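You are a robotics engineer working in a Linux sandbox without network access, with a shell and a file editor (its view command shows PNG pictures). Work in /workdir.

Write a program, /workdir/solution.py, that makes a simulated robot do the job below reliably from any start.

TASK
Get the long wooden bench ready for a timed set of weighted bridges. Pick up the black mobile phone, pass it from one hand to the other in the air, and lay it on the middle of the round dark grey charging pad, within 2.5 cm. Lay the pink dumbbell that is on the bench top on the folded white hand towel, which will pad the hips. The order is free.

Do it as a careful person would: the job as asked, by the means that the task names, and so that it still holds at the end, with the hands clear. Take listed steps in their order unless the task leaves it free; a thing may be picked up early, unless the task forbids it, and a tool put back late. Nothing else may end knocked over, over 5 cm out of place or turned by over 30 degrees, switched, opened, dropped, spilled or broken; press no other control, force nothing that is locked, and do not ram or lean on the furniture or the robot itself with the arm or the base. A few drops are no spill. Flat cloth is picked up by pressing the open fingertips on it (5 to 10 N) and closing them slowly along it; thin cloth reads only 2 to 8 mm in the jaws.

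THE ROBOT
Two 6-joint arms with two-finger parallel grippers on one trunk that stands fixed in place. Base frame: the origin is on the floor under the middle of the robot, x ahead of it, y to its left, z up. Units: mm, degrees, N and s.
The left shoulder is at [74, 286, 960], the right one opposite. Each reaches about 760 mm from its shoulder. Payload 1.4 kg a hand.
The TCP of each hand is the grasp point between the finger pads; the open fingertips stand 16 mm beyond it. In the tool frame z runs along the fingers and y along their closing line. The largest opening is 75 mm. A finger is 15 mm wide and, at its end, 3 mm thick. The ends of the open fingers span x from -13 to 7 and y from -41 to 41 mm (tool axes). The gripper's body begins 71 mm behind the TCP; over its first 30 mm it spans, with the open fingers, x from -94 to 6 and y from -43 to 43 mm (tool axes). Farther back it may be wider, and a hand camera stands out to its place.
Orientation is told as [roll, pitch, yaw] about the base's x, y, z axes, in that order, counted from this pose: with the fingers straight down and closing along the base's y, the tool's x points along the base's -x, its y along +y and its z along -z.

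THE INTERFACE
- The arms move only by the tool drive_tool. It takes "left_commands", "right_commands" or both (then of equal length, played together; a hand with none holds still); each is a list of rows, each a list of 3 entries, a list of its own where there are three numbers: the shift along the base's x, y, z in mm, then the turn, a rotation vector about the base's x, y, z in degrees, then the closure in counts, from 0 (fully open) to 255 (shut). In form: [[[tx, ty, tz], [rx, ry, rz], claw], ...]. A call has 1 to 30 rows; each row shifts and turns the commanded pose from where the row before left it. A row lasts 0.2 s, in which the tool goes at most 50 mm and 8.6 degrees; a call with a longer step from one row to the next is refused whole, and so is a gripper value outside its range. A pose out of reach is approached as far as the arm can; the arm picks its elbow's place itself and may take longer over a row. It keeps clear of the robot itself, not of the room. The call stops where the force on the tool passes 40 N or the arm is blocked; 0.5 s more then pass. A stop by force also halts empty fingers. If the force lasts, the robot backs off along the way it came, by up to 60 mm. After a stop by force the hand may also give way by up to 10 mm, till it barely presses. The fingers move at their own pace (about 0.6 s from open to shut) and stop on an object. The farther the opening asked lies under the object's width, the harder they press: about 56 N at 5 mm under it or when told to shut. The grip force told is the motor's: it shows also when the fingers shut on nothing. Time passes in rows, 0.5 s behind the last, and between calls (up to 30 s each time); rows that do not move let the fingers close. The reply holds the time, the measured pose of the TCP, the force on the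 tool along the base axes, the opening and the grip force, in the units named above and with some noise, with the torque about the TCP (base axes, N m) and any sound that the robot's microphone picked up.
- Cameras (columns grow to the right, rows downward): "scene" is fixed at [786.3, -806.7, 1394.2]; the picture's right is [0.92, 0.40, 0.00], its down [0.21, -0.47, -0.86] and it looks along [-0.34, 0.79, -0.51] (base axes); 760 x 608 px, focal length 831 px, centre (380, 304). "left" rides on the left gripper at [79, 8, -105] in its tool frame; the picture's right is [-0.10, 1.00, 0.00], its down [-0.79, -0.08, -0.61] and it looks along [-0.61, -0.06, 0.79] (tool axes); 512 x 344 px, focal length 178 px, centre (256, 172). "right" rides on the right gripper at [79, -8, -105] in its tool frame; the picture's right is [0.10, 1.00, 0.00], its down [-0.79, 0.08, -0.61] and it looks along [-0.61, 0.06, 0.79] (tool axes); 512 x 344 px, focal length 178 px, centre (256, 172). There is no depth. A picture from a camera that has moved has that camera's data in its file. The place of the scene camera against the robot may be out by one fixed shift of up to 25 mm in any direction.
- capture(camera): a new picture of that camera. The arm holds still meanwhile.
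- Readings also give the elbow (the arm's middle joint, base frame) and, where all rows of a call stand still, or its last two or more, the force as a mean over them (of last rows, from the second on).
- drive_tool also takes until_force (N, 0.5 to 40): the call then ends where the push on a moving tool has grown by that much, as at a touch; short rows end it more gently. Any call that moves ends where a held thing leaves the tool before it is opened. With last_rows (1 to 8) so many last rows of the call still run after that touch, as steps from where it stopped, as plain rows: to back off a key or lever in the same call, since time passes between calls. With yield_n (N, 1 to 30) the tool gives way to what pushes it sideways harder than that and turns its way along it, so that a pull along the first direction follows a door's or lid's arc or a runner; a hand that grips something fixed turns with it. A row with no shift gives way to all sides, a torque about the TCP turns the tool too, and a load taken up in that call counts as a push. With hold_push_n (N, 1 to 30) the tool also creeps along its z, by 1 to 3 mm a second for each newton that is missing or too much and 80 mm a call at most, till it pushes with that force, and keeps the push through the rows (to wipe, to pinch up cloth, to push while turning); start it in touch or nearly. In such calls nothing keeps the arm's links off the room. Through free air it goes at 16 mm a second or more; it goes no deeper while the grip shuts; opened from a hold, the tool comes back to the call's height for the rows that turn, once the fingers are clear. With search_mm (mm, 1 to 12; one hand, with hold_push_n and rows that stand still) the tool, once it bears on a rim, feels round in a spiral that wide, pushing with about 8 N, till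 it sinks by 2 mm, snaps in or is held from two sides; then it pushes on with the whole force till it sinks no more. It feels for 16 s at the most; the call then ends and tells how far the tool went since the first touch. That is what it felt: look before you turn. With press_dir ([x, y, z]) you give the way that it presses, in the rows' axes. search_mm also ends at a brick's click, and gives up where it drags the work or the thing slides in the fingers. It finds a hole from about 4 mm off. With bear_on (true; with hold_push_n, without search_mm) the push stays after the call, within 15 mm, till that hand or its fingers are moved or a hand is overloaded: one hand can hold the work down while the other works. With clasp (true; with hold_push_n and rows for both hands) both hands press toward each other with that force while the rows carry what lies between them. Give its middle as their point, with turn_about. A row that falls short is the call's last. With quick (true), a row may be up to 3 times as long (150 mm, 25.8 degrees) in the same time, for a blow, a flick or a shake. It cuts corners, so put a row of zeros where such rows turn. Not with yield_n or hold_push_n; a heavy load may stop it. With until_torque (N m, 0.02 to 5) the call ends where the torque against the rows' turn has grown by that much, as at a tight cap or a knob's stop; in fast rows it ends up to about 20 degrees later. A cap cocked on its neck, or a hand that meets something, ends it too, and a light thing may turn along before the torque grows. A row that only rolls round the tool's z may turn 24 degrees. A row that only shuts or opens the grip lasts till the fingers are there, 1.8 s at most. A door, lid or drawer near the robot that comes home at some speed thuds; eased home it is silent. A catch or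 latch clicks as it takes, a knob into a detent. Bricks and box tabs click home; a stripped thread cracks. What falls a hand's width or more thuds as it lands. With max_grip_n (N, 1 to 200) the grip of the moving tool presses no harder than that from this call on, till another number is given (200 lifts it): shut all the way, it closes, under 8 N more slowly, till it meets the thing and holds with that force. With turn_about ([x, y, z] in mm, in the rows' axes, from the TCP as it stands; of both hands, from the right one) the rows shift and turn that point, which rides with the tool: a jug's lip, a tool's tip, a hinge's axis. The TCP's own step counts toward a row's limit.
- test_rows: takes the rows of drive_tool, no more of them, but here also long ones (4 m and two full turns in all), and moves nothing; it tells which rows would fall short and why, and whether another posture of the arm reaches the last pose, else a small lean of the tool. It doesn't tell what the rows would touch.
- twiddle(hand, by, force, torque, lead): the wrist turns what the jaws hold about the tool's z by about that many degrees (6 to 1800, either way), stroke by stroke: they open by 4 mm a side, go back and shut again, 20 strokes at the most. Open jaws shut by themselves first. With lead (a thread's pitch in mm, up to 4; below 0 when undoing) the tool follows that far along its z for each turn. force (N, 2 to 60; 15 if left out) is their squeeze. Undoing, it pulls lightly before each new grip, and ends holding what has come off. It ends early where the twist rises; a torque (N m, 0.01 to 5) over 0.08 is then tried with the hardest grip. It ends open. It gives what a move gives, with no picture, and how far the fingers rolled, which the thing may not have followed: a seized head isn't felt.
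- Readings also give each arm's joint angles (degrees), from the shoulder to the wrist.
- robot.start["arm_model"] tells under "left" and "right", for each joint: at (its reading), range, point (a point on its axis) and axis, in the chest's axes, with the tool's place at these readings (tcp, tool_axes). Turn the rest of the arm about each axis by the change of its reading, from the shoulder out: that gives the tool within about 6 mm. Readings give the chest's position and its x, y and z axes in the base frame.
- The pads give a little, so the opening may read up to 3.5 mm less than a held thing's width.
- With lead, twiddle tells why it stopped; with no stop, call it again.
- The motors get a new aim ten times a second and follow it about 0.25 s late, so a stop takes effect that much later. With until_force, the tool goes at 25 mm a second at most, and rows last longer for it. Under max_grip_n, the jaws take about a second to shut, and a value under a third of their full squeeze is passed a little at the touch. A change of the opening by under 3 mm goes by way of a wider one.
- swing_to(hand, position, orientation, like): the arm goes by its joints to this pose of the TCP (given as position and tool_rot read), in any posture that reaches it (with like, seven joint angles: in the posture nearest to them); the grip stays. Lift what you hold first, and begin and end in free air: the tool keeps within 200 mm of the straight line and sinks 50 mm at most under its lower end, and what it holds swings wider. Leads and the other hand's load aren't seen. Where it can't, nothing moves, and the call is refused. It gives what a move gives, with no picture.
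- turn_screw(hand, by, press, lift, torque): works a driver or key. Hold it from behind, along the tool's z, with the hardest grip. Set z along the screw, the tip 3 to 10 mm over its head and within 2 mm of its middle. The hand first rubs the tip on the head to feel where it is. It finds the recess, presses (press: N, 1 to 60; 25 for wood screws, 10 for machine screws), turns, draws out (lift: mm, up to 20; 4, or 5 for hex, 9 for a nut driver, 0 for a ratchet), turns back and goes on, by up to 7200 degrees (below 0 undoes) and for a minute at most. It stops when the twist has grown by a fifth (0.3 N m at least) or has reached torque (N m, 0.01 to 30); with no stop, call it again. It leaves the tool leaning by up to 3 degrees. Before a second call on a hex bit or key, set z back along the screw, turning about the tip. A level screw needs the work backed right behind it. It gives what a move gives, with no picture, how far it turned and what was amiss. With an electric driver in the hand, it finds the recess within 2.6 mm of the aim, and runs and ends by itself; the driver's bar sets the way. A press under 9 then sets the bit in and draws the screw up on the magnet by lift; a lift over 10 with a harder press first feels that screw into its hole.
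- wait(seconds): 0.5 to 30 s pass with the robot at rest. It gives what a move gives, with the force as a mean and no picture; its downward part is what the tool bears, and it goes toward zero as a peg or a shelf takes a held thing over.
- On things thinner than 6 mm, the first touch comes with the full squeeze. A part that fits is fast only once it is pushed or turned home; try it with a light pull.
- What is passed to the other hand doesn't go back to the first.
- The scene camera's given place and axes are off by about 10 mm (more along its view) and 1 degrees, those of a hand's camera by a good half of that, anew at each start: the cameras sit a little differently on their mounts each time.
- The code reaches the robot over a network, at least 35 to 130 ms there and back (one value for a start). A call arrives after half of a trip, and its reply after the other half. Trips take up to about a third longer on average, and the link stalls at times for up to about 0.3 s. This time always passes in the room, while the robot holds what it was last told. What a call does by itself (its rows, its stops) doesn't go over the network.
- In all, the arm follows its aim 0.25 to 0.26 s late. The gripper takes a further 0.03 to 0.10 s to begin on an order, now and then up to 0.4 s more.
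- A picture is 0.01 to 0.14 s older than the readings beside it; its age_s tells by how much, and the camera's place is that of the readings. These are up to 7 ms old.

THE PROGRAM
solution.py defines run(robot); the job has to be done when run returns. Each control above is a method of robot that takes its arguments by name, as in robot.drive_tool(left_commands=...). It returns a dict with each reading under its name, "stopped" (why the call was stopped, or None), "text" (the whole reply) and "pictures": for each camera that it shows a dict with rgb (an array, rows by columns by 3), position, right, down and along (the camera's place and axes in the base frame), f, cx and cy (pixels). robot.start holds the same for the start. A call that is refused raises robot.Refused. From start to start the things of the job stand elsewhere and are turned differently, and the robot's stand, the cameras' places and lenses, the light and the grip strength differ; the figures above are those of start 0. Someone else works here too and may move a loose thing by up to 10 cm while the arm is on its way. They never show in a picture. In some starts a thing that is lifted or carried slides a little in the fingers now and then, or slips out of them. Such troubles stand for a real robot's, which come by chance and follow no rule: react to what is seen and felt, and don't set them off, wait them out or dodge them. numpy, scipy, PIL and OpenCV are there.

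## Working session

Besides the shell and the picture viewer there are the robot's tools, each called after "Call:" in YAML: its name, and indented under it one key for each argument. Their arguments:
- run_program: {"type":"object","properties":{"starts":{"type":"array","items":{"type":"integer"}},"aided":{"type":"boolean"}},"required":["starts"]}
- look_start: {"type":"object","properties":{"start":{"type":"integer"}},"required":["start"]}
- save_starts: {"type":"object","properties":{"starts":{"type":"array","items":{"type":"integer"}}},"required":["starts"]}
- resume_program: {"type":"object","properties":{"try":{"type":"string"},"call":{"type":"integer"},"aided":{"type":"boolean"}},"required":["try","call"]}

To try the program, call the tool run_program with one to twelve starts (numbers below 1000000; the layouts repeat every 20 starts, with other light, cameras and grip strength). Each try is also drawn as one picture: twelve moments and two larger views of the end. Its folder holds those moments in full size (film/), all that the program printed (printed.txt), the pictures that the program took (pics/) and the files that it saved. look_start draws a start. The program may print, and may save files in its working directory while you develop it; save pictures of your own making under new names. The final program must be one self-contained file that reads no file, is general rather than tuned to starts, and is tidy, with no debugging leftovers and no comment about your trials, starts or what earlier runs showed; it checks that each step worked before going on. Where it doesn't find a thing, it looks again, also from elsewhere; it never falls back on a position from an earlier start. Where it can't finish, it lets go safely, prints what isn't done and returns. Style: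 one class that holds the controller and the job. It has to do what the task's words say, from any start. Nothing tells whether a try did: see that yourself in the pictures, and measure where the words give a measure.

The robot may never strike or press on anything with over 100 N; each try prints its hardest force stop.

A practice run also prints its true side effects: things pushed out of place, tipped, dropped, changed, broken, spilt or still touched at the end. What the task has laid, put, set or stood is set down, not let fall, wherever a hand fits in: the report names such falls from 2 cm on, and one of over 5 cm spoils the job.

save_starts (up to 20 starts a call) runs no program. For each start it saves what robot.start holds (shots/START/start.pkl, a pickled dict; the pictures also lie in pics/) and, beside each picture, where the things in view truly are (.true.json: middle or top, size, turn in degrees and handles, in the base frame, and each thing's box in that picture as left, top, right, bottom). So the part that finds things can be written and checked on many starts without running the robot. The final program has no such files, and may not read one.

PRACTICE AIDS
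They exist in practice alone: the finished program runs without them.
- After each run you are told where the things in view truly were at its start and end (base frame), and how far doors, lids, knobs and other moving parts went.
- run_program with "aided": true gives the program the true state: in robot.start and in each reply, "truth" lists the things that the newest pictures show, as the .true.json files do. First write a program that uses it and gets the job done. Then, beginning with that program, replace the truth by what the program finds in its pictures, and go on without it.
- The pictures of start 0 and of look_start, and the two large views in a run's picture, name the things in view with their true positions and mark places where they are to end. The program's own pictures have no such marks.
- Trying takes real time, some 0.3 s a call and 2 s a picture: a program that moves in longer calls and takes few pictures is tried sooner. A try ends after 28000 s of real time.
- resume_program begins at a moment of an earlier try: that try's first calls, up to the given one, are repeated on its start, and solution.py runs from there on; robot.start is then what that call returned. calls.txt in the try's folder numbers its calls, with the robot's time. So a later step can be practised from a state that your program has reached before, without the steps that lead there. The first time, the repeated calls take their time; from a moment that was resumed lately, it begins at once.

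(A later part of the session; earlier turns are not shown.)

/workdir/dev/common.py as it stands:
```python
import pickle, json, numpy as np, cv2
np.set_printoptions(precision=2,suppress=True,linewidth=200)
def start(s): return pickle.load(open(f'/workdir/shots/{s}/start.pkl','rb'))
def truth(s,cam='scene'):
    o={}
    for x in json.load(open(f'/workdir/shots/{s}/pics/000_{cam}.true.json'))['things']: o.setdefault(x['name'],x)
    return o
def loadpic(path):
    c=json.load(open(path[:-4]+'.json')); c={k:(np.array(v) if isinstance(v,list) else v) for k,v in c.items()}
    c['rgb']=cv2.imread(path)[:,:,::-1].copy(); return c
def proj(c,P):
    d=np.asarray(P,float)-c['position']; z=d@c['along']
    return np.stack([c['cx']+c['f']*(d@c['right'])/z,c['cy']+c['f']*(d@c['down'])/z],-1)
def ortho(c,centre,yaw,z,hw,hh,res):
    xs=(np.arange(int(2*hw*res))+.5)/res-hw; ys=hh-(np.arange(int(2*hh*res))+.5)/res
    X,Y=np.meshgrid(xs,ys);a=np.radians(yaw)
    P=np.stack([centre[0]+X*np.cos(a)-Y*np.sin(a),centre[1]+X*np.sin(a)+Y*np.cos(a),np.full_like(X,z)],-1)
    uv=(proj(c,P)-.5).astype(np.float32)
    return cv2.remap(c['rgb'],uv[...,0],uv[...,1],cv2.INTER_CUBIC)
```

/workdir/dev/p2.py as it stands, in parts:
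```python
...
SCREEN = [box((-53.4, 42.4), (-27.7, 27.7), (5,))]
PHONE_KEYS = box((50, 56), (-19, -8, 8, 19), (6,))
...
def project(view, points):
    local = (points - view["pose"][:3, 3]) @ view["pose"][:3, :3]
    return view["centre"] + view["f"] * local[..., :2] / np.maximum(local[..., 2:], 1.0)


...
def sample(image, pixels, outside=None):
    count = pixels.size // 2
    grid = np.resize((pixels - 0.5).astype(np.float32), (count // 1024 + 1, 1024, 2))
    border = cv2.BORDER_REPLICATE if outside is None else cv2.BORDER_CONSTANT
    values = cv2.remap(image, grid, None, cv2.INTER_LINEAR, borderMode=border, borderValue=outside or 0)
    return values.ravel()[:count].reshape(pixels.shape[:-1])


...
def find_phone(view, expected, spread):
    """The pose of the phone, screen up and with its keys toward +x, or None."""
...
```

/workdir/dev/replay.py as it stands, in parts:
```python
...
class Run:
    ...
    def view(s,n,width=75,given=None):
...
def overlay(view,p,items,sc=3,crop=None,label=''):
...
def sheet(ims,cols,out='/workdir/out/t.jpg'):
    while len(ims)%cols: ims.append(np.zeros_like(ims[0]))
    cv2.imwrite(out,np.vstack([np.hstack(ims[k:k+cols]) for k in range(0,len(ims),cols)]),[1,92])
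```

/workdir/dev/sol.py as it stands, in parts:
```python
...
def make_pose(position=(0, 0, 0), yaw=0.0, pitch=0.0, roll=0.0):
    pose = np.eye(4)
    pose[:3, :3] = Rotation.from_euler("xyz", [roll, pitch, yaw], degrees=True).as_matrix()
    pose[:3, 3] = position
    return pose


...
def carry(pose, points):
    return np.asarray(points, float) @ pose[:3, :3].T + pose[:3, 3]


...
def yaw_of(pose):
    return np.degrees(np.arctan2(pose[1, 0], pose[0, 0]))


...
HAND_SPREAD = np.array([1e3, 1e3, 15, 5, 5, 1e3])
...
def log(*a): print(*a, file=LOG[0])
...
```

Call:
run_program:
  starts: [6,11,12,13,14]

```text
start 6: the program ran to its end; ended at 172 s after 124 calls; force stops 0; side effects: none; picture: runs/010_start6/film.png
truly, at the start (base frame, mm): mobile phone middle [307.0, -198.0, 785.0], turned 0.0 degrees; charging pad top [580.0, -30.0, 790.0], turned 0.0 degrees; dumbbell middle [406.0, -8.0, 810.0], turned -10.0 degrees; hand towel middle [510.0, 270.0, 791.0]; phone start key middle [360.0, -212.0, 790.0], slid to -0.0 (shut 0.0, open 1.0); trainer plunger middle [560.0, -480.0, 833.0], slid to -0.0 (shut 0.0, open 15.0); phone reset key middle [360.0, -184.0, 790.0], slid to -0.0 (shut 0.0, open 1.0); finger press trainer middle [560.0, -480.0, 797.0], turned 0.0 degrees; left bench drawer middle [453.0, 150.0, 649.0], slid to 0.0 (shut 0.0, open 360.0); timer dial middle [590.0, -320.0, 855.0], turned to -0.0 degrees (shut -45.0, open 45.0); charging pad middle [580.0, -30.0, 785.0], turned 0.0 degrees; timer reset key middle [585.0, -262.0, 844.0], slid to -0.0 (shut 0.0, open 2.0); middle bench drawer middle [453.0, -380.0, 649.0], slid to 0.0 (shut 0.0, open 360.0); interval timer middle [595.0, -270.0, 811.0], turned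 -90.0 degrees; timer start key middle [585.0, -212.0, 844.0], slid to -0.0 (shut 0.0, open 2.0)
truly, at the end (base frame, mm): mobile phone middle [585.0, -30.0, 795.0], turned -7.0 degrees; charging pad top [580.0, -30.0, 790.0], turned 0.0 degrees; dumbbell middle [511.0, 273.0, 823.0], turned -76.0 degrees; hand towel middle [510.0, 270.0, 791.0]; trainer plunger middle [560.0, -480.0, 833.0], slid to -0.0 (shut 0.0, open 15.0); finger press trainer middle [560.0, -480.0, 797.0], turned 0.0 degrees; timer dial middle [590.0, -320.0, 855.0], turned to -0.0 degrees (shut -45.0, open 45.0); middle bench drawer middle [453.0, -380.0, 649.0], slid to 0.0 (shut 0.0, open 360.0); timer reset key middle [585.0, -262.0, 844.0], slid to -0.0 (shut 0.0, open 2.0)
truly, parts that move: phone start key slides from 0 (shut) to 1 (open) mm: -0 at the start, -0 to -0 on the way, -0 at the end; trainer plunger slides from 0 (shut) to 15 (open) mm: -0 at the start, -0 to -0 on the way, -0 at the end; phone reset key slides from 0 (shut) to 1 (open) mm: -0 at the start, -0 to -0 on the way, -0 at the end; left bench drawer slides from 0 (shut) to 360 (open) mm: 0 at the start, 0 to 0 on the way, 0 at the end; timer dial turns from -45 (shut) to 45 (open) degrees: -0 at the start, -0 to -0 on the way, -0 at the end; timer reset key slides from 0 (shut) to 2 (open) mm: -0 at the start, -0 to -0 on the way, -0 at the end; middle bench drawer slides from 0 (shut) to 360 (open) mm: 0 at the start, 0 to 0 on the way, 0 at the end; timer start key slides from 0 (shut) to 2 (open) mm: -0 at the start, -0 to -0 on the way, -0 at the end
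Done.

start 11: the program ran to its end; ended at 213 s after 143 calls; force stops 0; side effects: none; picture: runs/010_start11/film.png
truly, at the start (base frame, mm): mobile phone middle [442.0, -318.0, 785.0], turned 0.0 degrees; charging pad top [630.0, -130.0, 790.0], turned 0.0 degrees; dumbbell middle [429.0, -214.0, 810.0], turned -177.0 degrees; hand towel middle [560.0, 170.0, 791.0]; phone reset key middle [495.0, -304.0, 790.0], slid to -0.0 (shut 0.0, open 1.0); phone start key middle [495.0, -332.0, 790.0], slid to -0.0 (shut 0.0, open 1.0); timer start key middle [635.0, -312.0, 844.0], slid to -0.0 (shut 0.0, open 2.0); timer reset key middle [635.0, -362.0, 844.0], slid to -0.0 (shut 0.0, open 2.0); charging pad middle [630.0, -130.0, 785.0], turned 0.0 degrees; interval timer middle [645.0, -370.0, 811.0], turned -90.0 degrees; timer dial middle [640.0, -420.0, 855.0], turned to -0.0 degrees (shut -45.0, open 45.0); left bench drawer middle [503.0, 50.0, 649.0], slid to 0.0 (shut 0.0, open 360.0)
truly, at the end (base frame, mm): mobile phone middle [633.0, -131.0, 795.0], turned 145.0 degrees; charging pad top [630.0, -130.0, 790.0], turned 0.0 degrees; dumbbell middle [562.0, 163.0, 823.0], turned -118.0 degrees; hand towel middle [560.0, 170.0, 791.0]; trainer plunger middle [610.0, -580.0, 833.0], slid to -0.0 (shut 0.0, open 15.0); finger press trainer middle [610.0, -580.0, 797.0], turned 0.0 degrees; timer dial middle [640.0, -420.0, 855.0], turned to -0.0 degrees (shut -45.0, open 45.0); middle bench drawer middle [503.0, -480.0, 649.0], slid to 0.0 (shut 0.0, open 360.0); timer reset key middle [635.0, -362.0, 844.0], slid to -0.0 (shut 0.0, open 2.0)
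truly, parts that move: phone reset key slides from 0 (shut) to 1 (open) mm: -0 at the start, -0 to -0 on the way, -0 at the end; phone start key slides from 0 (shut) to 1 (open) mm: -0 at the start, -0 to -0 on the way, -0 at the end; timer start key slides from 0 (shut) to 2 (open) mm: -0 at the start, -0 to -0 on the way, -0 at the end; timer reset key slides from 0 (shut) to 2 (open) mm: -0 at the start, -0 to -0 on the way, -0 at the end; timer dial turns from -45 (shut) to 45 (open) degrees: -0 at the start, -0 to -0 on the way, -0 at the end; left bench drawer slides from 0 (shut) to 360 (open) mm: 0 at the start, 0 to 0 on the way, 0 at the end; trainer plunger slides from 0 (shut) to 15 (open) mm: -0 at the start, -0 to -0 on the way, -0 at the end; middle bench drawer slides from 0 (shut) to 360 (open) mm: 0 at the start, 0 to 0 on the way, 0 at the end
Trouble: the phone has slipped out of the right hand.
Trouble while clearing up: the left hand was stopped: stopped in row 2 (right hand): the held thing left the tool; the commanded pose is now the measured one.
Trouble: the right hand was stopped: stopped in row 9 (right hand): the held thing left the tool; the commanded pose is now the measured one.
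Done.

start 12: the program ran to its end; ended at 199 s after 137 calls; force stops 0; side effects: none; picture: runs/010_start12/film.png
truly, at the start (base frame, mm): mobile phone middle [488.0, -214.0, 785.0], turned 0.0 degrees; charging pad top [630.0, -80.0, 790.0], turned 0.0 degrees; dumbbell middle [361.0, -100.0, 810.0], turned 158.0 degrees; hand towel middle [560.0, 220.0, 791.0]; left bench drawer middle [503.0, 100.0, 649.0], slid to 0.0 (shut 0.0, open 360.0); trainer plunger middle [610.0, -530.0, 833.0], slid to -0.0 (shut 0.0, open 15.0); finger press trainer middle [610.0, -530.0, 797.0], turned 0.0 degrees; charging pad middle [630.0, -80.0, 785.0], turned 0.0 degrees; timer dial middle [640.0, -370.0, 855.0], turned to -0.0 degrees (shut -45.0, open 45.0); middle bench drawer middle [503.0, -430.0, 649.0], slid to 0.0 (shut 0.0, open 360.0); phone start key middle [541.0, -228.0, 790.0], slid to -0.0 (shut 0.0, open 1.0); phone reset key middle [541.0, -200.0, 790.0], slid to -0.0 (shut 0.0, open 1.0)
truly, at the end (base frame, mm): mobile phone middle [631.0, -80.0, 795.0], turned 157.0 degrees; charging pad top [630.0, -80.0, 790.0], turned 0.0 degrees; dumbbell middle [549.0, 209.0, 824.0], turned 179.0 degrees; hand towel middle [560.0, 220.0, 791.0]; trainer plunger middle [610.0, -530.0, 833.0], slid to -0.0 (shut 0.0, open 15.0); finger press trainer middle [610.0, -530.0, 797.0], turned 0.0 degrees; middle bench drawer middle [503.0, -430.0, 649.0], slid to 0.0 (shut 0.0, open 360.0); timer dial middle [640.0, -370.0, 855.0], turned to -0.0 degrees (shut -45.0, open 45.0)
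truly, parts that move: left bench drawer slides from 0 (shut) to 360 (open) mm: 0 at the start, 0 to 0 on the way, 0 at the end; trainer plunger slides from 0 (shut) to 15 (open) mm: -0 at the start, -0 to -0 on the way, -0 at the end; timer dial turns from -45 (shut) to 45 (open) degrees: -0 at the start, -0 to -0 on the way, -0 at the end; middle bench drawer slides from 0 (shut) to 360 (open) mm: 0 at the start, 0 to 0 on the way, 0 at the end; phone start key slides from 0 (shut) to 1 (open) mm: -0 at the start, -0 to -0 on the way, -0 at the end; phone reset key slides from 0 (shut) to 1 (open) mm: -0 at the start, -0 to -0 on the way, -0 at the end; timer start key slides from 0 (shut) to 2 (open) mm: -0 at the start, -0 to -0 on the way, -0 at the end; timer reset key slides from 0 (shut) to 2 (open) mm: -0 at the start, -0 to -0 on the way, -0 at the end
Trouble: the right hand was stopped: stopped in row 13 (right hand): the held thing left the tool; the commanded pose is now the measured one.
Done.

start 13: the program ran to its end; ended at 457 s after 378 calls; force stops 8, the hardest at 40 N; side effects: none; picture: runs/010_start13/film.png
truly, at the start (base frame, mm): mobile phone middle [315.0, -245.0, 785.0], turned 0.0 degrees; charging pad top [580.0, -30.0, 790.0], turned 0.0 degrees; dumbbell middle [290.0, 49.0, 810.0], turned 110.0 degrees; hand towel middle [510.0, 270.0, 791.0]; phone reset key middle [368.0, -231.0, 790.0], slid to -0.0 (shut 0.0, open 1.0); phone start key middle [368.0, -259.0, 790.0], slid to -0.0 (shut 0.0, open 1.0); left bench drawer middle [453.0, 150.0, 649.0], slid to 0.0 (shut 0.0, open 360.0); timer start key middle [585.0, -212.0, 844.0], slid to -0.0 (shut 0.0, open 2.0); charging pad middle [580.0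, -30.0, 785.0], turned 0.0 degrees; timer reset key middle [585.0, -262.0, 844.0], slid to -0.0 (shut 0.0, open 2.0); interval timer middle [595.0, -270.0, 811.0], turned -90.0 degrees; timer dial middle [590.0, -320.0, 855.0], turned to -0.0 degrees (shut -45.0, open 45.0)
truly, at the end (base frame, mm): mobile phone middle [313.0, -248.0, 785.0], turned 1.0 degrees; charging pad top [580.0, -30.0, 790.0], turned 0.0 degrees; dumbbell middle [508.0, 258.0, 823.0], turned 99.0 degrees; hand towel middle [510.0, 270.0, 791.0]; phone start key middle [365.0, -260.0, 790.0], slid to -0.0 (shut 0.0, open 1.0); phone reset key middle [365.0, -232.0, 790.0], slid to -0.0 (shut 0.0, open 1.0); trainer plunger middle [560.0, -480.0, 833.0], slid to -0.0 (shut 0.0, open 15.0); finger press trainer middle [560.0, -480.0, 797.0], turned 0.0 degrees; timer dial middle [590.0, -320.0, 855.0], turned to -0.0 degrees (shut -45.0, open 45.0); middle bench drawer middle [453.0, -380.0, 649.0], slid to 0.0 (shut 0.0, open 360.0); timer reset key middle [585.0, -262.0, 844.0], slid to -0.0 (shut 0.0, open 2.0)
truly, parts that move: phone reset key slides from 0 (shut) to 1 (open) mm: -0 at the start, -0 to -0 on the way, -0 at the end; phone start key slides from 0 (shut) to 1 (open) mm: -0 at the start, -0 to -0 on the way, -0 at the end; left bench drawer slides from 0 (shut) to 360 (open) mm: 0 at the start, 0 to 0 on the way, 0 at the end; timer start key slides from 0 (shut) to 2 (open) mm: -0 at the start, -0 to -0 on the way, -0 at the end; timer reset key slides from 0 (shut) to 2 (open) mm: -0 at the start, -0 to -0 on the way, -0 at the end; timer dial turns from -45 (shut) to 45 (open) degrees: -0 at the start, -0 to -0 on the way, -0 at the end; trainer plunger slides from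 0 (shut) to 15 (open) mm: -0 at the start, -0 to -0 on the way, -0 at the end; middle bench drawer slides from 0 (shut) to 360 (open) mm: 0 at the start, 0 to 0 on the way, 0 at the end
Trouble: the right hand does not get into line with the phone.
Trouble: the right hand does not get into line with the phone.
Trouble while clearing up: the right hand was stopped: stopped in row 5 (right hand): the force on the tool passed its limit at 40 N (the readings are from after the stop); the commanded pose is now the measured one.
Trouble: the right hand was stopped: stopped in row 1 (right hand): the force on the tool passed its limit at 40 N (the readings are from after the stop); the commanded pose is now the measured one.
Trouble: the right hand does not get into line with the phone.
Trouble while clearing up: the right hand was stopped: stopped in row 5 (right hand): the force on the tool passed its limit at 40 N (the readings are from after the stop); the commanded pose is now the measured one.
Trouble: the right hand does not get into line with the phone.
Trouble while clearing up: the right hand was stopped: stopped in row 5 (right hand): the force on the tool passed its limit at 40 N (the readings are from after the stop); the commanded pose is now the measured one.
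Trouble: the right hand was stopped: stopped in row 1 (right hand): the force on the tool passed its limit at 40 N (the readings are from after the stop); the commanded pose is now the measured one.
Trouble: the right hand does not get into line with the phone.
Trouble while clearing up: the right hand was stopped: stopped in row 5 (right hand): the force on the tool passed its limit at 40 N (the readings are from after the stop); the commanded pose is now the measured one.
Trouble: the right hand does not get into line with the phone.
Trouble while clearing up: the right hand was stopped: stopped in row 5 (right hand): the force on the tool passed its limit at 40 N (the readings are from after the stop); the commanded pose is now the measured one.
Trouble: the right hand was stopped: stopped in row 1 (right hand): the force on the tool passed its limit at 40 N (the readings are from after the stop); the commanded pose is now the measured one.
Not done: the phone is not passed and laid on the pad.

start 14: the program ran to its end; ended at 154 s after 109 calls; force stops 0; side effects: none; picture: runs/010_start14/film.png
truly, at the start (base frame, mm): mobile phone middle [459.0, -220.0, 785.0], turned 0.0 degrees; charging pad top [630.0, -80.0, 790.0], turned 0.0 degrees; dumbbell middle [465.0, -88.0, 810.0], turned -22.0 degrees; hand towel middle [560.0, 220.0, 791.0]; trainer plunger middle [610.0, -530.0, 833.0], slid to -0.0 (shut 0.0, open 15.0); left bench drawer middle [503.0, 100.0, 649.0], slid to 0.0 (shut 0.0, open 360.0); phone reset key middle [512.0, -206.0, 790.0], slid to -0.0 (shut 0.0, open 1.0); finger press trainer middle [610.0, -530.0, 797.0], turned 0.0 degrees; phone start key middle [512.0, -234.0, 790.0], slid to -0.0 (shut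 0.0, open 1.0); timer dial middle [640.0, -370.0, 855.0], turned to -0.0 degrees (shut -45.0, open 45.0)
truly, at the end (base frame, mm): mobile phone middle [631.0, -80.0, 795.0], turned 154.0 degrees; charging pad top [630.0, -80.0, 790.0], turned 0.0 degrees; dumbbell middle [547.0, 241.0, 823.0], turned -59.0 degrees; hand towel middle [560.0, 220.0, 791.0]; trainer plunger middle [610.0, -530.0, 833.0], slid to -0.0 (shut 0.0, open 15.0); finger press trainer middle [610.0, -530.0, 797.0], turned 0.0 degrees; middle bench drawer middle [503.0, -430.0, 649.0], slid to 0.0 (shut 0.0, open 360.0); timer dial middle [640.0, -370.0, 855.0], turned to -0.0 degrees (shut -45.0, open 45.0)
truly, parts that move: trainer plunger slides from 0 (shut) to 15 (open) mm: -0 at the start, -0 to -0 on the way, -0 at the end; left bench drawer slides from 0 (shut) to 360 (open) mm: 0 at the start, 0 to 0 on the way, 0 at the end; phone reset key slides from 0 (shut) to 1 (open) mm: -0 at the start, -0 to -0 on the way, -0 at the end; phone start key slides from 0 (shut) to 1 (open) mm: -0 at the start, -0 to -0 on the way, -0 at the end; timer dial turns from -45 (shut) to 45 (open) degrees: -0 at the start, -0 to -0 on the way, -0 at the end; middle bench drawer slides from 0 (shut) to 360 (open) mm: 0 at the start, 0 to 0 on the way, 0 at the end; timer start key slides from 0 (shut) to 2 (open) mm: -0 at the start, -0 to -0 on the way, -0 at the end; timer reset key slides from 0 (shut) to 2 (open) mm: -0 at the start, -0 to -0 on the way, -0 at the end
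Done.
```

```bash
cd /workdir/runs/010_start13; grep -v "^given" log.txt | awk '/plan phone/{c++} c>=1' | head -75 | cut -c1-230
```

```text
plan phone 4.1 right [48.   0.  11.6  0.  25.   0. ]
  80.7 r [  77.  249. -109.   14.   31.   48.] at [ 317.8 -254.1  878.3] [ 0. 24. -0.] F [-1. -0.  0.] w 75.2 0.0 
mount right 0.99 [-10.2   4.3   5.1   0.5  -0.5  -0.1]
seen #9 r phone [ 314.1 -248.8  781.4   -2.3   -0.9   -1.3] tool in it [ 5.3 -9.2 96.5  3.  24.8  2.3] 
found #10
plan phone 4.3 right [48.   0.  11.6  0.  25.   0. ]
  84.0 r [ 4.  5. -4. -0.  1. -1.] at [ 321.6 -249.1  873.6] [-0. 25. -1.] F [-6. -2.  0.] w 75.2 0.0 
mount right 0.99 [-10.2   4.3   5.1   0.5  -0.5  -0.1]
seen #11 r phone [ 313.3 -248.7  780.8   -3.    -0.9   -1.2] tool in it [ 9.8 -5.  92.5  3.1 26.   1.4] 
  86.5 r [ 27.   2. -41.  -3.  -1.  -0.] at [ 347.6 -245.1  834.8] [-3. 25. -2.] F [-4. -1.  0.] w 75.2 0.0 
  87.3 r [ 1. -2. -2. -1. -1.  0.] at [ 350.1 -246.8  832.7] [-4. 24. -3.] F [1. 0. 1.] w 75.2 0.0 
seen #12 r phone [ 313.1 -245.7  780.1   -3.3   -1.5   -1.3] tool in it [38.4 -3.2 51.5  0.1 25.4  0.1] 
  88.5 r [-2.  3. -0. -0. -0. -0.] at [ 348.5 -244.2  831.7] [-4. 24. -3.] F [ 2. -0.  1.] w 75.2 0.1 
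seen #13 r phone [ 313.1 -245.1  780.4   -3.2   -1.5   -1.3] tool in it [36.7 -1.1 50.4 -0.1 25.6 -0.1] 
  89.9 r [ 12.  -0. -22.   0.  -1.   0.] at [ 357.1 -243.6  811.4] [-4. 23. -3.] F [-3. -1.  2.] w 75.2 0.0 
  90.7 r [ 3. -1. -1.  0.  0. -0.] at [ 361.9 -243.9  809.4] [-4. 23. -3.] F [-6.  0.  1.] w 75.2 0.0 
seen #14 r phone [ 301.4 -244.1  779.5    2.6    1.4  178.5] tool in it [-61.1  -0.5  28.5  -0.7  24.5 179.7] 
  91.8 r [-13.  -0.  -0.   1.   0.  -0.] at [ 346.2 -244.9  803.2] [-3. 25. -3.] F [ 6.  1. -2.] w 75.2 0.0 
  92.6 r [ 3.  1.  6.  0. -1. -0.] at [ 350.  -244.6  810.2] [-3. 23. -3.] F [ 6.  2. -2.] w 75.2 0.0 
seen #15 r phone [ 312.9 -244.8  781.2   -3.1   -1.4   -1.8] tool in it [37.8 -0.2 28.1  0.5 24.8  0.5] 
  93.7 r [10. -0.  1. -0.  0. -0.] at [ 363.1 -242.6  815.7] [-3. 22. -3.] F [-8. -2.  0.] w 75.2 0.1 
  94.5 r [-3. -2. -5. -0.  2. -0.] at [ 359.4 -245.   810.3] [-3. 24. -3.] F [-4.  1.  1.] w 75.2 0.0 
seen #16 r phone [ 312.7 -245.6  779.8   -3.2   -1.4   -1.6] tool in it [47.4  0.2 29.5  0.2 25.2  0.2] 
  95.9 r [  1.  -1. -18.  -0.  -0.  -0.] at [ 360.  -245.2  795.1] [-3. 24. -3.] F [-3.  0.  1.] w 75.2 0.1 
  96.7 r [ 0. -1. -3. -0. -1. -0.] at [ 360.6 -245.4  794.8] [-3. 24. -3.] F [4. 2. 4.] w 75.1 0.1 
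  97.5 r [-0. -1. -2. -0. -0.  0.] at [ 360.7 -245.7  794.6] [-3. 24. -3.] F [4. 2. 4.] w 75.1 0.0 
  98.2 r [-0. -1. -2. -0. -0.  0.] at [ 360.6 -245.7  794.6] [-3. 23. -3.] F [6. 2. 4.] w 74.8 0.0 
seen #17 r phone [ 301.4 -244.5  779.2    3.7    1.5  178.4] tool in it [ -59.6    0.5   13.9    0.7   24.8 -179.9] 
  99.4 r [-11.   1.  -3.  -1.   0.   0.] at [ 359.8 -245.4  794.4] [-3. 21. -3.] F [9. 1. 6.] w 74.8 0.1 
  100.2 r [-11.   0.  -2.  -1.   3.  -0.] at [ 359. -244.  794.] [-3. 21. -3.] F [ 8.  0. 10.] w 74.8 0.0 
  101.0 r [-10.  -1.  -2.  -1.   3.  -0.] at [ 358.3 -244.1  793.5] [-3. 21. -3.] F [ 9.  0. 11.] w 74.8 0.1 
  101.8 r [-9. -1. -1. -1.  2.  0.] at [ 355.6 -244.1  792.9] [-4. 22. -4.] F [10. -2. 14.] w 74.8 0.1 
seen #18 r phone [ 298.  -243.2  778.     3.3    0.6  178.8] tool in it [-57.7   0.5  14.3   0.   22.4 178.8] 
  103.0 r [-10.   1.  -3.   0.   3.   1.] at [ 355.  -243.5  792.3] [-4. 22. -4.] F [ 7. -2. 16.] w 74.8 0.0 
  103.8 r [-9. -0. -2.  0.  2.  1.] at [ 354.9 -243.3  791.8] [-4. 22. -4.] F [12. -4. 19.] w 74.8 0.0 
  104.6 r [-9. -0. -2.  0.  2.  1.] at [ 354.4 -242.9  791.5] [-3. 22. -3.] F [16. -3. 22.] w 74.8 0.1 
  105.4 r [-8. -1. -1. -0.  2.  1.] at [ 354.1 -242.8  791.2] [-3. 22. -3.] F [15. -4. 24.] w 74.8 0.1 
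seen #19 r phone [ 296.2 -242.2  776.7    3.4    0.3  179.1] tool in it [-58.    0.5  14.1   0.3  22.9 179.1] 
## Trouble: the right hand does not get into line with the phone.
  106.9 l [0. 0. 0. 0. 0. 0.] at [245.3 502.  992.1] [  0. -11.  48.] F [2. 1. 0.] w 74.7 0.0 
  107.9 r [0. 0. 0. 0. 0. 0.] at [ 354.1 -242.9  791.2] [-3. 22. -3.] F [19. -4. 25.] w 74.8 0.0 
  111.3 r [  0.   0. 119.   0.   0.   0.] at [ 279.7 -250.9  880.5] [-8. 40. -2.] F [ 1. -0. -2.] w 74.9 0.1 
  112.1 r [ 0.  0. 10.  0.  0.  0.] at [ 279.7 -250.9  880.5] [-8. 40. -2.] F [ 1. -0. -2.] w 74.9 0.0  right hand out of reach, approached as far as the arm can: row 1 (row 1: joint 4 at its end (1 is at the shoulder); short by 1
  115.1 r [ -39. -250.  104.  -14.  -47.  -48.] at [ 242.5 -500.3  989.2] [ -0. -11. -48.] F [ 5. -3.  2.] w 74.9 0.0 
found #20 phone [ 312. -251.  785.    1.] dumbbell [514. 247. 830.  99.] pad [580. -35. 785.  11.] towel [512. 263. 791.  -0.]
plan phone 4.3 right [48.   0.  11.6  0.  25.   0. ]
  122.6 r [  77.  249. -115.   14.   32.   48.] at [ 319.3 -254.1  875.7] [ 0. 24.  1.] F [-5. -2.  1.] w 74.9 0.0 
seen #21 r phone [ 311.6 -251.3  781.1   -2.5   -1.2   -0.2] tool in it [ 9.8 -6.9 94.2  2.9 25.2  2.3] 
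found #22
plan phone 4.2 right [48.   0.  11.6  0.  25.   0. ]
  125.5 r [ 0.  3. -1. -0.  1. -1.] at [ 320.6 -251.2  874.8] [ 0. 25. -0.] F [ 1.  0. -0.] w 74.9 0.0 
seen #23 r phone [ 311.6 -251.1  781.2   -2.2   -1.1   -0.2] tool in it [10.9 -3.7 93.4  2.5 26.3  1. ] 
  127.7 r [ 26.   2. -41.  -2.  -1.   0.] at [ 343.5 -246.7  835.9] [-2. 24. -1.] F [-5. -2.  1.] w 74.9 0.1 
  128.5 r [ 3. -3. -2. -0. -1. -0.] at [ 347.5 -247.5  833.2] [-2. 24. -1.] F [-8. -1. -0.] w 74.9 0.0 
  129.3 r [-1. -2.  0. -0. -0. -0.] at [ 348.6 -249.   833.4] [-2. 24. -1.] F [0. 1. 1.] w 74.9 0.1 
seen #24 r phone [ 310.9 -249.5  780.2   -3.6   -1.4   -0.3] tool in it [39.  -2.5 52.2  1.4 25.2  0.8] 
  130.5 r [-3.  2. -1. -1. -0. -0.] at [ 345.  -248.9  829.7] [-4. 24. -2.] F [ 5.  0. -1.] w 74.9 0.1 
  131.3 r [ 1.  2.  3. -0. -0.  0.] at [ 344.  -246.9  829.2] [-4. 24. -2.] F [-1. -2. -1.] w 74.9 0.1 
  132.1 r [ 2.  0.  3.  0. -0. -0.] at [ 344.3 -246.7  831. ] [-4. 24. -2.] F [ 1.  0. -2.] w 74.9 0.1 
  132.9 r [ 1.  0.  2.  0. -0.  0.] at [ 345.7 -246.6  832.3] [-4. 24. -2.] F [-2. -1. -2.] w 74.9 0.0 
seen #25 r phone [ 310.8 -247.9  780.7   -3.5   -1.5   -0. ] tool in it [36.2 -1.7 50.7 -0.3 25.1 -0.4] 
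  134.3 r [ 12.   0. -22.   0.  -0.   0.] at [ 359.  -245.2  818.9] [-4. 22. -2.] F [-4. -0.  1.] w 74.9 0.1 
  135.1 r [-1. -1. -8. -0.  1.  0.] at [ 358.2 -245.4  810.5] [-4. 23. -2.] F [-5. -1. -0.] w 74.9 0.0 
seen #26 r phone [ 310.1 -246.3  779.8   -3.2   -1.4   -0.1] tool in it [48.8 -0.6 29.5 -0.4 24.8  0. ] 
  136.4 r [ -0.  -0. -18.   0.   0.  -0.] at [ 359.5 -246.6  794.9] [-4. 24. -2.] F [-5. -1.  2.] w 74.8 0.2 
  137.3 r [-2.  1. -2.  0. -0. -0.] at [ 359.5 -246.1  795.1] [-4. 23. -1.] F [5. 1. 3.] w 74.8 0.0 
  138.1 r [-2.  0. -3.  0.  0. -0.] at [ 359.2 -246.   794.6] [-3. 24. -2.] F [7. 1. 4.] w 74.8 0.1 
  138.9 r [-1.  0. -2. -0.  0. -0.] at [ 358.9 -245.6  794.3] [-3. 23. -2.] F [8. 0. 5.] w 74.8 0.1 
seen #27 r phone [ 298.7 -245.3  778.7    2.5    1.3  179.7] tool in it [-60.5   0.6  14.2  -0.5  24.2 179.8] 
  140.0 r [-12.   1.  -3.   0.   1.  -0.] at [ 358.1 -244.9  794.1] [-3. 21. -2.] F [8. 1. 9.] w 74.8 0.1 
  141.1 r [-12.  -0.  -3.   0.   3.  -0.] at [ 357.5 -244.7  793.7] [-3. 21. -1.] F [ 6.  0. 12.] w 74.8 0.1 
  141.9 r [-11.  -0.  -2.   0.   3.  -0.] at [ 355.3 -245.9  793.1] [-3. 21. -1.] F [ 9.  1. 14.] w 74.8 0.1 
  142.7 r [-9.  1. -2.  0.  2. -0.] at [ 354.9 -245.8  792.8] [-3. 22. -1.] F [14.  2. 16.] w 74.8 0.4 
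seen #28 r phone [ 295.6 -245.1  778.     2.7    0.7  179.5] tool in it [ -59.5    0.9   14.     0.1   22.2 -179.5] 
  144.0 r [-11.   1.  -3.  -0.   3.  -1.] at [ 354.1 -245.   792.1] [-3. 22. -1.] F [11.  1. 19.] w 74.8 0.0 
```

View /workdir/runs/010_start13/film.png

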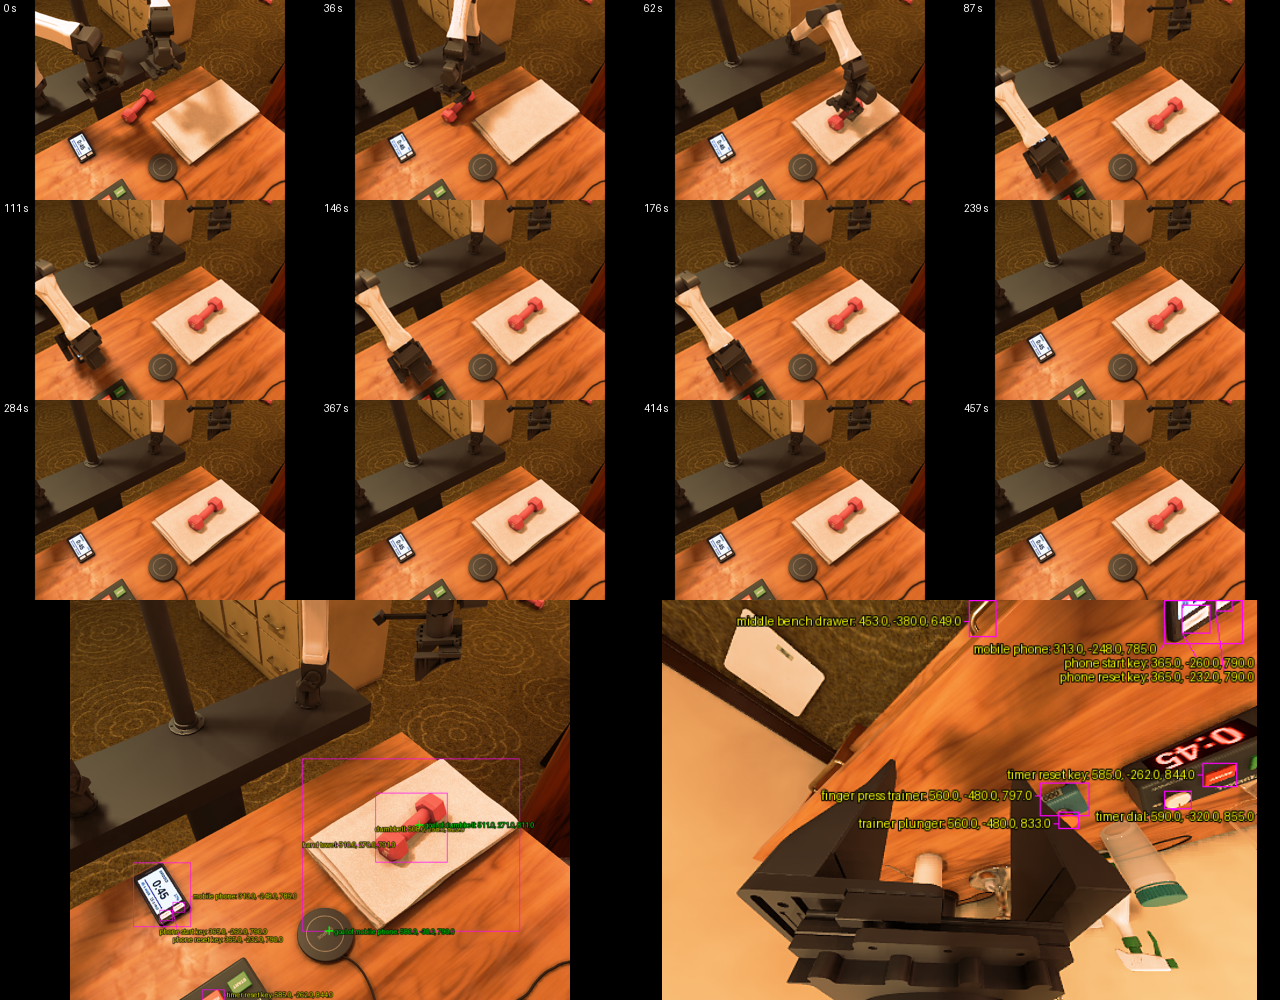

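```bash
cd /workdir/runs/010_start11; grep -v "^given" log.txt | awk '/plan phone/{c++} c>=1' | grep -n "" | grep -B9 -A7 "Trouble" | cut -c1-260; echo; cd ../010_start12;  grep -v "^given" log.txt | grep -B6 -A8 "Trouble" | cut -c1-260
```

```text
15:  89.1 r [ 4.  1.  0. -1. -0.  0.] at [ 393.5 -319.4  818.5] [ -0. -34.   1.] F [-3. -1.  0.] w 74.9 0.1 
16:  89.9 r [ 2. -0.  2.  0. -0. -0.] at [ 395.8 -319.4  819.6] [ -1. -34.   2.] F [-4. -2.  0.] w 74.9 0.0 
17:seen #13 r phone [ 446.  -317.9  791.5   -0.4   -2.7    1.3] tool in it [-48.9  -0.6  30.4  -0.2 -31.8   0.1] 
18:  91.2 r [ -0.   0. -18.   0.  -0.   0.] at [ 401.3 -319.8  806.4] [ -1. -36.   2.] F [0. 0. 4.] w 74.9 0.0 
19:  92.0 r [-6.  1. -4.  0.  1.  0.] at [ 397.  -318.9  802.2] [ -1. -35.   2.] F [ 1. -0.  3.] w 74.9 0.2 
20:seen #14 r phone [ 445.1 -317.8  791.3   -0.4   -2.6    1.4] tool in it [-47.5  -0.   13.1  -0.2 -32.2   0. ] 
21:  93.4 r [0. 0. 0. 0. 0. 0.] at [ 397.  -318.9  802. ] [ -0. -35.   2.] F [-2.  0.  2.] w 66.0 59.3 
22:  94.8 r [ 6. -0.  7. -0. -1.  0.] at [ 397.3 -318.5  802.6] [ -0. -35.   2.] F [ 1. -1. -2.] w 66.0 58.9 
23:  97.5 r [ 0.  0. 70.  0.  0.  0.] at [ 393.5 -318.2  868.5] [ -0. -34.   2.] F [ 3. -0. -2.] w 55.9 0.1 
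24:## Trouble: the phone has slipped out of the right hand.
25:  98.4 l [0. 0. 0. 0. 0. 0.] at [245.6 499.5 991.1] [ -1. -10.  49.] F [ 1.  1. -1.] w 74.8 0.1 stopped in row 2 (right hand): the held thing left the tool; the commanded pose is now the measured one
26:## Trouble while clearing up: the left hand was stopped: stopped in row 2 (right hand): the held thing left the tool; the commanded pose is now the measured one.
27:  99.4 l [0. 0. 0. 0. 0. 0.] at [245.6 499.5 991.2] [ -1. -10.  49.] F [ 0.  0. -0.] w 74.8 0.1 
28:  100.8 r [0. 0. 0. 0. 0. 0.] at [ 394.7 -318.1  870.2] [ -0. -34.   2.] F [-0. -0.  1.] w 75.0 0.0 
29:  102.5 r [ 0.  0. 40.  0.  0.  0.] at [ 392.7 -318.2  903.8] [ -0. -34.   2.] F [-0.  0. -2.] w 75.0 0.0 
30:  105.1 r [-152. -182.   81.    9.   21.  -49.] at [ 243.1 -499.8  990.5] [ -0. -11. -48.] F [ 1. -1.  1.] w 75.0 0.1 
31:found #15 phone [ 417. -323.  785.   18.] dumbbell [565. 149. 830.  62.] pad [ 636. -128.  785.  -12.] towel [566. 167. 791.   0.]
32:plan phone 6.9 right [-50.    0.   12.8   0.  -32.    0. ]
33:  113.8 r [  88.  150. -115.   -5.  -19.   65.] at [ 331.1 -353.2  878.6] [ -0. -32.  17.] F [-0. -2.  2.] w 75.0 0.1 
--
40:seen #19 r phone [ 415.6 -326.6  792.    -1.6   -2.2   19.1] tool in it [-62.1  -2.3  55.    0.3 -31.9  -0.3] 
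41:  119.7 r [ 12.   6. -25.  -0.  -0.   0.] at [ 367.8 -343.2  821.3] [ -2. -34.  20.] F [-1. -1.  3.] w 75.0 0.0 
42:  120.5 r [-1.  1. -1.  0.  0. -0.] at [ 365.6 -343.   818.5] [ -2. -34.  20.] F [-1. -1.  2.] w 75.0 0.1 
43:seen #20 r phone [ 414.6 -325.9  791.2   -1.7   -2.4   19. ] tool in it [-50.7  -1.   29.4   0.2 -31.6   0.1] 
44:  121.9 r [  1.   1. -17.  -0.  -0.  -0.] at [ 367.9 -341.1  802.4] [ -2. -34.  20.] F [ 0. -1.  2.] w 75.0 0.0 
45:seen #21 r phone [ 413.9 -325.7  791.1   -1.7   -2.2   19.1] tool in it [-48.    0.1  13.2  -0.1 -32.2  -0. ] 
46:  123.6 r [0. 0. 0. 0. 0. 0.] at [ 367.6 -341.8  802.5] [ -2. -34.  20.] F [-1.  0.  2.] w 66.0 58.4 
47:  125.0 r [ 6. -1.  6. -0. -1.  0.] at [ 368.3 -340.8  803. ] [ -2. -34.  20.] F [-1.  0. -1.] w 66.0 58.5 
48:  128.3 r [ 0.  0. 70.  0.  0.  0.] at [ 368.2 -341.4  870.2] [ -2. -34.  20.] F [ 0. -0.  1.] w 0.3 45.6 stopped in row 9 (right hand): the held thing left the tool; the commanded pose is now the measured one
49:## Trouble: the right hand was stopped: stopped in row 9 (right hand): the held thing left the tool; the commanded pose is now the measured one.
50:  129.3 l [0. 0. 0. 0. 0. 0.] at [245.6 499.5 991.2] [ -1. -10.  49.] F [ 1.  1. -0.] w 74.8 0.1 
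51:  130.7 r [0. 0. 0. 0. 0. 0.] at [ 368.2 -341.7  870.2] [ -2. -34.  20.] F [-0.  0.  0.] w 74.6 0.1 
52:  132.4 r [ 0.  0. 40.  0.  0.  0.] at [ 366.9 -341.5  904.9] [ -1. -34.  20.] F [-1.  1. -2.] w 74.6 0.0 
53:  135.6 r [-126. -159.   80.    7.   21.  -67.] at [ 241.8 -497.8  990.1] [ -0. -11. -47.] F [-0.  3. -2.] w 74.6 0.1 
54:found #22 phone [ 397. -332.  785.   20.] dumbbell [564. 145. 830.  62.] pad [ 635. -132.  785.  -20.] towel [ 564.  163.  791. -180.]
55:plan phone 7.1 right [-50.    0.   12.8   0.  -32.    0. ]
56:  143.2 r [  71.  135. -114.   -4.  -20.   67.] at [ 313.5 -367.5  876.6] [  0. -32.  18.] F [ 1. -1.  1.] w 74.6 0.2 

  93.7 r [ 6.  1.  8.  0. -1.  0.] at [ 445.2 -219.8  787.5] [ -3. -28.   1.] F [-1. -1. -2.] w 66.2 49.1 
  96.4 r [ 0.  0. 85.  0.  0.  0.] at [ 439.7 -221.3  863.1] [ -4. -26.   2.] F [-0.  0. -4.] w 66.2 50.2 
seen #15 r phone [ 487.5 -222.2  844.9   -3.1    5.8   -0.1] tool in it [-49.4   0.1  13.3   0.  -32.3  -0.2] 
meeting 0.4 [ 472.4 -124.4  860. ] 96.00000000000001 [-54.    0.    9.2   0.  -42.    0. ]
  97.8 r [ 0.  0. 10.  0.  0.  0.] at [ 440.4 -221.4  873. ] [ -4. -26.   2.] F [-4.  0. -4.] w 66.2 49.3 
  101.0 r [37. 48.  0.  6. -1. 96.] at [ 470.7 -191.7  885.1] [ -1. -32.  55.] F [4. 0. 0.] w 0.0 38.7 stopped in row 13 (right hand): the held thing left the tool; the commanded pose is now the measured one
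## Trouble: the right hand was stopped: stopped in row 13 (right hand): the held thing left the tool; the commanded pose is now the measured one.
  101.9 l [0. 0. 0. 0. 0. 0.] at [246.3 500.8 993.7] [ -0. -11.  48.] F [ 2. -0.  0.] w 75.1 0.0 
  103.2 r [0. 0. 0. 0. 0. 0.] at [ 469.3 -191.9  884.1] [ -1. -32.  55.] F [-0. -0. -2.] w 75.1 0.0 
  104.8 r [ 0.  0. 26.  0.  0.  0.] at [ 468.  -191.8  905.1] [ -0. -31.  55.] F [ 3.  1. -3.] w 75.1 0.1 
  108.8 r [-227. -309.   80.   -1.   19. -103.] at [ 244.1 -499.6  987.1] [ -1. -10. -47.] F [-0.  2. -2.] w 75.1 0.1 
found #16 phone [ 452. -212.  785.   31.] dumbbell [548. 189. 830.  -1.] pad [628. -92. 785. -31.] towel [558. 209. 791.   0.]
plan phone 2.4 right [-50.    0.   12.8   0.  -32.    0. ]
  117.6 r [ 130.  241. -111.   -2.  -20.   78.] at [ 374.4 -261.8  884.6] [ -0. -33.  30.] F [-2.  0.  2.] w 75.1 0.2 
seen #17 r phone [ 448.6 -205.8  764.4    1.1    5.2   31. ] tool in it [-102.8   -7.6  111.6   -1.5  -37.8   -0.2] 
```

```bash
cd /workdir/runs; python3 - <<'EOF'
import glob,re
for f in sorted(glob.glob('00[789]*/log.txt')+glob.glob('010*/log.txt')):
    L=open(f).read().split('\n'); plan=None
    for i,l in enumerate(L):
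        if l.startswith('plan phone'): plan=l.split('[')[1][:-1].split()
        if l.startswith('meeting'): plan=['M']+l.split('[')[2][:-1].split()
        if l.startswith('seen') and 'phone' in l and i+1<len(L) and re.search(r'\[0\. 0\. 0\. 0\. 0\. 0\.\].* w 6\d',L[i+1]):
            prev=[x for x in L[:i] if ' at ' in x][-1]
            print(f[:11],' '.join(plan[:1]+plan[-4:-3]+plan[-2:-1]), l.split('tool in it')[1], re.search(r'F \[.*?\]',prev)[0], re.search(r'F \[.*?\] w \S+',L[i+1])[0])
EOF
```

```text
007_start0/ -50. 12.8 -32.  [-49.1  -1.1  13.2  -0.2 -31.8  -0.2]  F [ 0. -0.  1.] F [-0.  0.  2.] w 66.1
007_start0/ M 8.7 -48.  [ 52.6  -0.4  12.5   0.8 -48.4 179.4]  F [-6.  4.  0.] F [-1. -1.  2.] w 66.4
007_start0/ -54. 11.7 -48.  [  51.9   -0.5   10.4   -1.   -48.6 -178.8]  F [-3.  2. -0.] F [ 5. -4. -1.] w 66.2
007_start0/ -54. 11.7 -48.  [ 60.9   0.2   6.4   0.4 -46.4 179.3]  F [-1.  2. -0.] F [ 1. -1. -0.] w 66.1
007_start0/ -54. 11.7 -48.  [  49.     0.9   10.4   -0.6  -48.3 -178.6]  F [-4.  2.  1.] F [-3.  1. -1.] w 66.0
007_start0/ -54. 11.7 -48.  [  55.6   -1.2   13.6   -0.4  -48.1 -179.7]  F [ 9. -8. -3.] F [ 3. -2.  0.] w 66.3
008_start1/ -50. 12.8 -32.  [-49.   -0.2  11.7   0.2 -32.    0.1]  F [ 2. -1. -0.] F [ 0. -0. -0.] w 66.1
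008_start1/ M 9.5 -39.  [ 53.9   0.1  10.7   0.1 -39.1 179.7]  F [-1.  1. -1.] F [ 3. -1.  0.] w 66.0
008_start2/ -50. 12.8 -32.  [-49.3   0.1  11.8   0.3 -32.   -0.2]  F [2. 1. 4.] F [-1.  1.  3.] w 66.0
008_start2/ M 9.2 -42.  [  53.3   -0.8    7.5   -0.6  -41.7 -179.8]  F [ 2.  1. -1.] F [1. 0. 1.] w 66.6
008_start3/ -50. 12.8 -32.  [-49.5  -0.9  13.5   0.4 -32.2   0.2]  F [ 0. -1.  2.] F [ 2. -4.  1.] w 66.2
008_start3/ M 9.5 -39.  [  53.    -0.4    8.6    0.1  -38.9 -179.7]  F [-2. -1.  1.] F [-2. -0.  1.] w 66.5
008_start4/ -50. 12.8 -32.  [-50.9   0.1  11.9   0.  -31.9   0.3]  F [0. 0. 2.] F [-2.  1.  1.] w 66.3
008_start4/ M 9.5 -39.  [  54.7    0.3    8.5   -0.6  -38.8 -179.7]  F [ 5. -1. -0.] F [ 2. -1.  0.] w 66.5
008_start4/ -54. 12.5 -39.  [ 53.   -0.6  14.2   0.3 -39.1 179.6]  F [ 2. -2.  1.] F [-1.  0.  0.] w 65.9
009_start10 -50. 12.8 -32.  [-49.8  -0.8  12.5  -0.1 -31.7   0.2]  F [1. 2. 4.] F [-1. -1.  3.] w 66.1
009_start10 -50. 12.8 -32.  [-49.2  -0.2  12.4  -0.1 -32.2  -0.4]  F [-3. -3.  7.] F [-3. -4.  7.] w 66.1
009_start10 M 9.5 -39.  [-53.1   1.   11.    0.  -39.   -0.2]  F [-6.  4.  0.] F [2. 0. 1.] w 65.9
009_start5/ -10. 12.5 -15.  [ -9.2   0.2  12.7   0.  -14.8   0.1]  F [-3. -1.  4.] F [-1. -0.  3.] w 66.5
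009_start5/ -50. 12.8 -32.  [-52.   -1.4  13.4  -0.1 -31.9  -0.2]  F [ -9. -12.  22.] F [ -9. -10.  17.] w 66.2
009_start5/ M 9.2 -42.  [ 53.7  -0.1   8.9   0.4 -42.  179.6]  F [ 3. -1. -1.] F [ 6. -3.  0.] w 66.2
009_start7/ -50. 12.8 -32.  [-51.3   0.3  12.4   0.3 -32.   -0.1]  F [-0.  1.  4.] F [-2. -2.  3.] w 66.2
009_start7/ M 9.5 -39.  [ 53.2   0.3   9.1   0.1 -38.9 179.9]  F [-1. -1.  1.] F [ 1. -1.  1.] w 66.6
009_start8/ 48. 11.6 25.  [48.3 -0.6 13.3  0.  25.1  0.1]  F [-2.  0.  6.] F [1. 0. 7.] w 66.6
009_start8/ M 9.5 -39.  [-55.   -0.8   8.3   0.  -39.    1.1]  F [ 1. -0. -2.] F [ 1. -2.  0.] w 66.7
009_start9/ -50. 12.8 -32.  [-48.1   0.4  13.1   0.2 -32.2  -0.2]  F [1. 0. 0.] F [1. 0. 2.] w 66.3
009_start9/ M 9.2 -42.  [  53.8   -0.3   11.1   -0.2  -41.9 -179.9]  F [-2.  2.  0.] F [ 2. -1.  2.] w 65.9
010_start11 -50. 12.8 -32.  [-47.5  -0.   13.1  -0.2 -32.2   0. ]  F [ 1. -0.  3.] F [-2.  0.  2.] w 66.0
010_start11 -50. 12.8 -32.  [-48.    0.1  13.2  -0.1 -32.2  -0. ]  F [ 0. -1.  2.] F [-1.  0.  2.] w 66.0
010_start11 -50. 12.8 -32.  [-49.6  -0.3  13.    0.2 -32.3   0.1]  F [-1.  1.  3.] F [-3.  0.  2.] w 66.2
010_start11 M 9. -45.  [ 54.1   0.3   8.3   0.2 -44.7 179.9]  F [-0.  1.  2.] F [ 1. -0.  1.] w 66.4
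010_start12 -50. 12.8 -32.  [-48.9  -0.5  13.1   0.  -32.3   0.2]  F [-1. -0.  2.] F [-1.  0.  2.] w 66.2
010_start12 -50. 12.8 -32.  [-51.5   1.   13.2   0.1 -32.   -0. ]  F [-0. -1.  4.] F [-2. -1.  2.] w 66.0
010_start12 M 9.2 -42.  [-52.7  -0.1  10.9   0.5 -42.1  -0.6]  F [ 2. -2. -1.] F [1. 0. 1.] w 66.3
010_start14 -50. 12.8 -32.  [-49.3  -0.3  13.3  -0.  -32.2   0. ]  F [2. 1. 3.] F [-0.  0.  3.] w 66.0
010_start14 M 9.2 -42.  [  52.9    0.9    8.5   -0.2  -42.1 -179.8]  F [ 3. -1.  0.] F [-0.  2.  1.] w 66.5
010_start6/ 48. 11.6 25.  [50.6 -1.2 14.3 -0.2 24.5  0.1]  F [ 7. -2. 15.] F [ 7. -2. 15.] w 66.5
010_start6/ M 9.5 -39.  [-53.8  -1.1   7.8  -0.3 -38.9   0.2]  F [-6.  3. -1.] F [1. 0. 0.] w 66.3
```

```bash
cd /workdir/dev; cat > t1.py <<'EOF'
from replay import *
R=Run('010_start13');ims=[]
for k in (13,14,16,17):
    v,p,tool=R.view(k)
    exp=make_pose((313,-245.5,780),-1.4,-1.4,-3.2)
    pose=find_phone(v,exp,HAND_SPREAD)
    turned=pose@make_pose((2*SCREEN[0][:,0].mean(),0,0),180)
    for q in (pose,turned):
        px=project(v,carry(q,PHONE_KEYS)); print(k,round(yaw_of(q)),sample(v['blue'],px).round(2),sample(v['free'],px,outside=0).round(1))
    ims.append(overlay(v,p,[(pose,SCREEN,(0,255,0)),(pose,PHONE_KEYS,(0,0,255)),(turned,PHONE_KEYS,(255,0,0))],1.3,None,str(k)))
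sheet(ims,2)
EOF
python3 t1.py
```

```text
13 -1 [0.4 0.4 0.6 0.8 0.4 0.4 0.6 0.8] [1. 1. 1. 1. 1. 1. 1. 1.]
13 179 [0.2 0.2 0.3 0.2 0.4 0.3 0.3 0.1] [1. 1. 1. 1. 1. 1. 1. 1.]
14 178 [0.3 0.4 0.5 1.7 0.2 0.3 0.5 1.7] [0. 0. 0. 0. 0. 0. 0. 0.]
14 -2 [0.4 0.4 0.6 0.8 0.4 0.4 0.6 0.8] [1. 1. 1. 1. 1. 1. 1. 1.]
16 -2 [0.4 0.4 0.6 0.8 0.4 0.4 0.6 0.8] [1. 1. 1. 1. 1. 1. 1. 1.]
16 178 [0.2 0.4 0.4 0.3 0.2 0.2 0.4 0.3] [0.6 0.  0.  0.  0.  0.  0.  0. ]
17 178 [1.7 1.7 1.7 1.7 1.7 1.7 1.7 1.7] [0. 0. 0. 0. 0. 0. 0. 0.]
17 -2 [0.4 0.4 0.7 0.9 0.4 0.4 0.6 0.7] [1. 1. 1. 1. 1. 1. 1. 1.]
```

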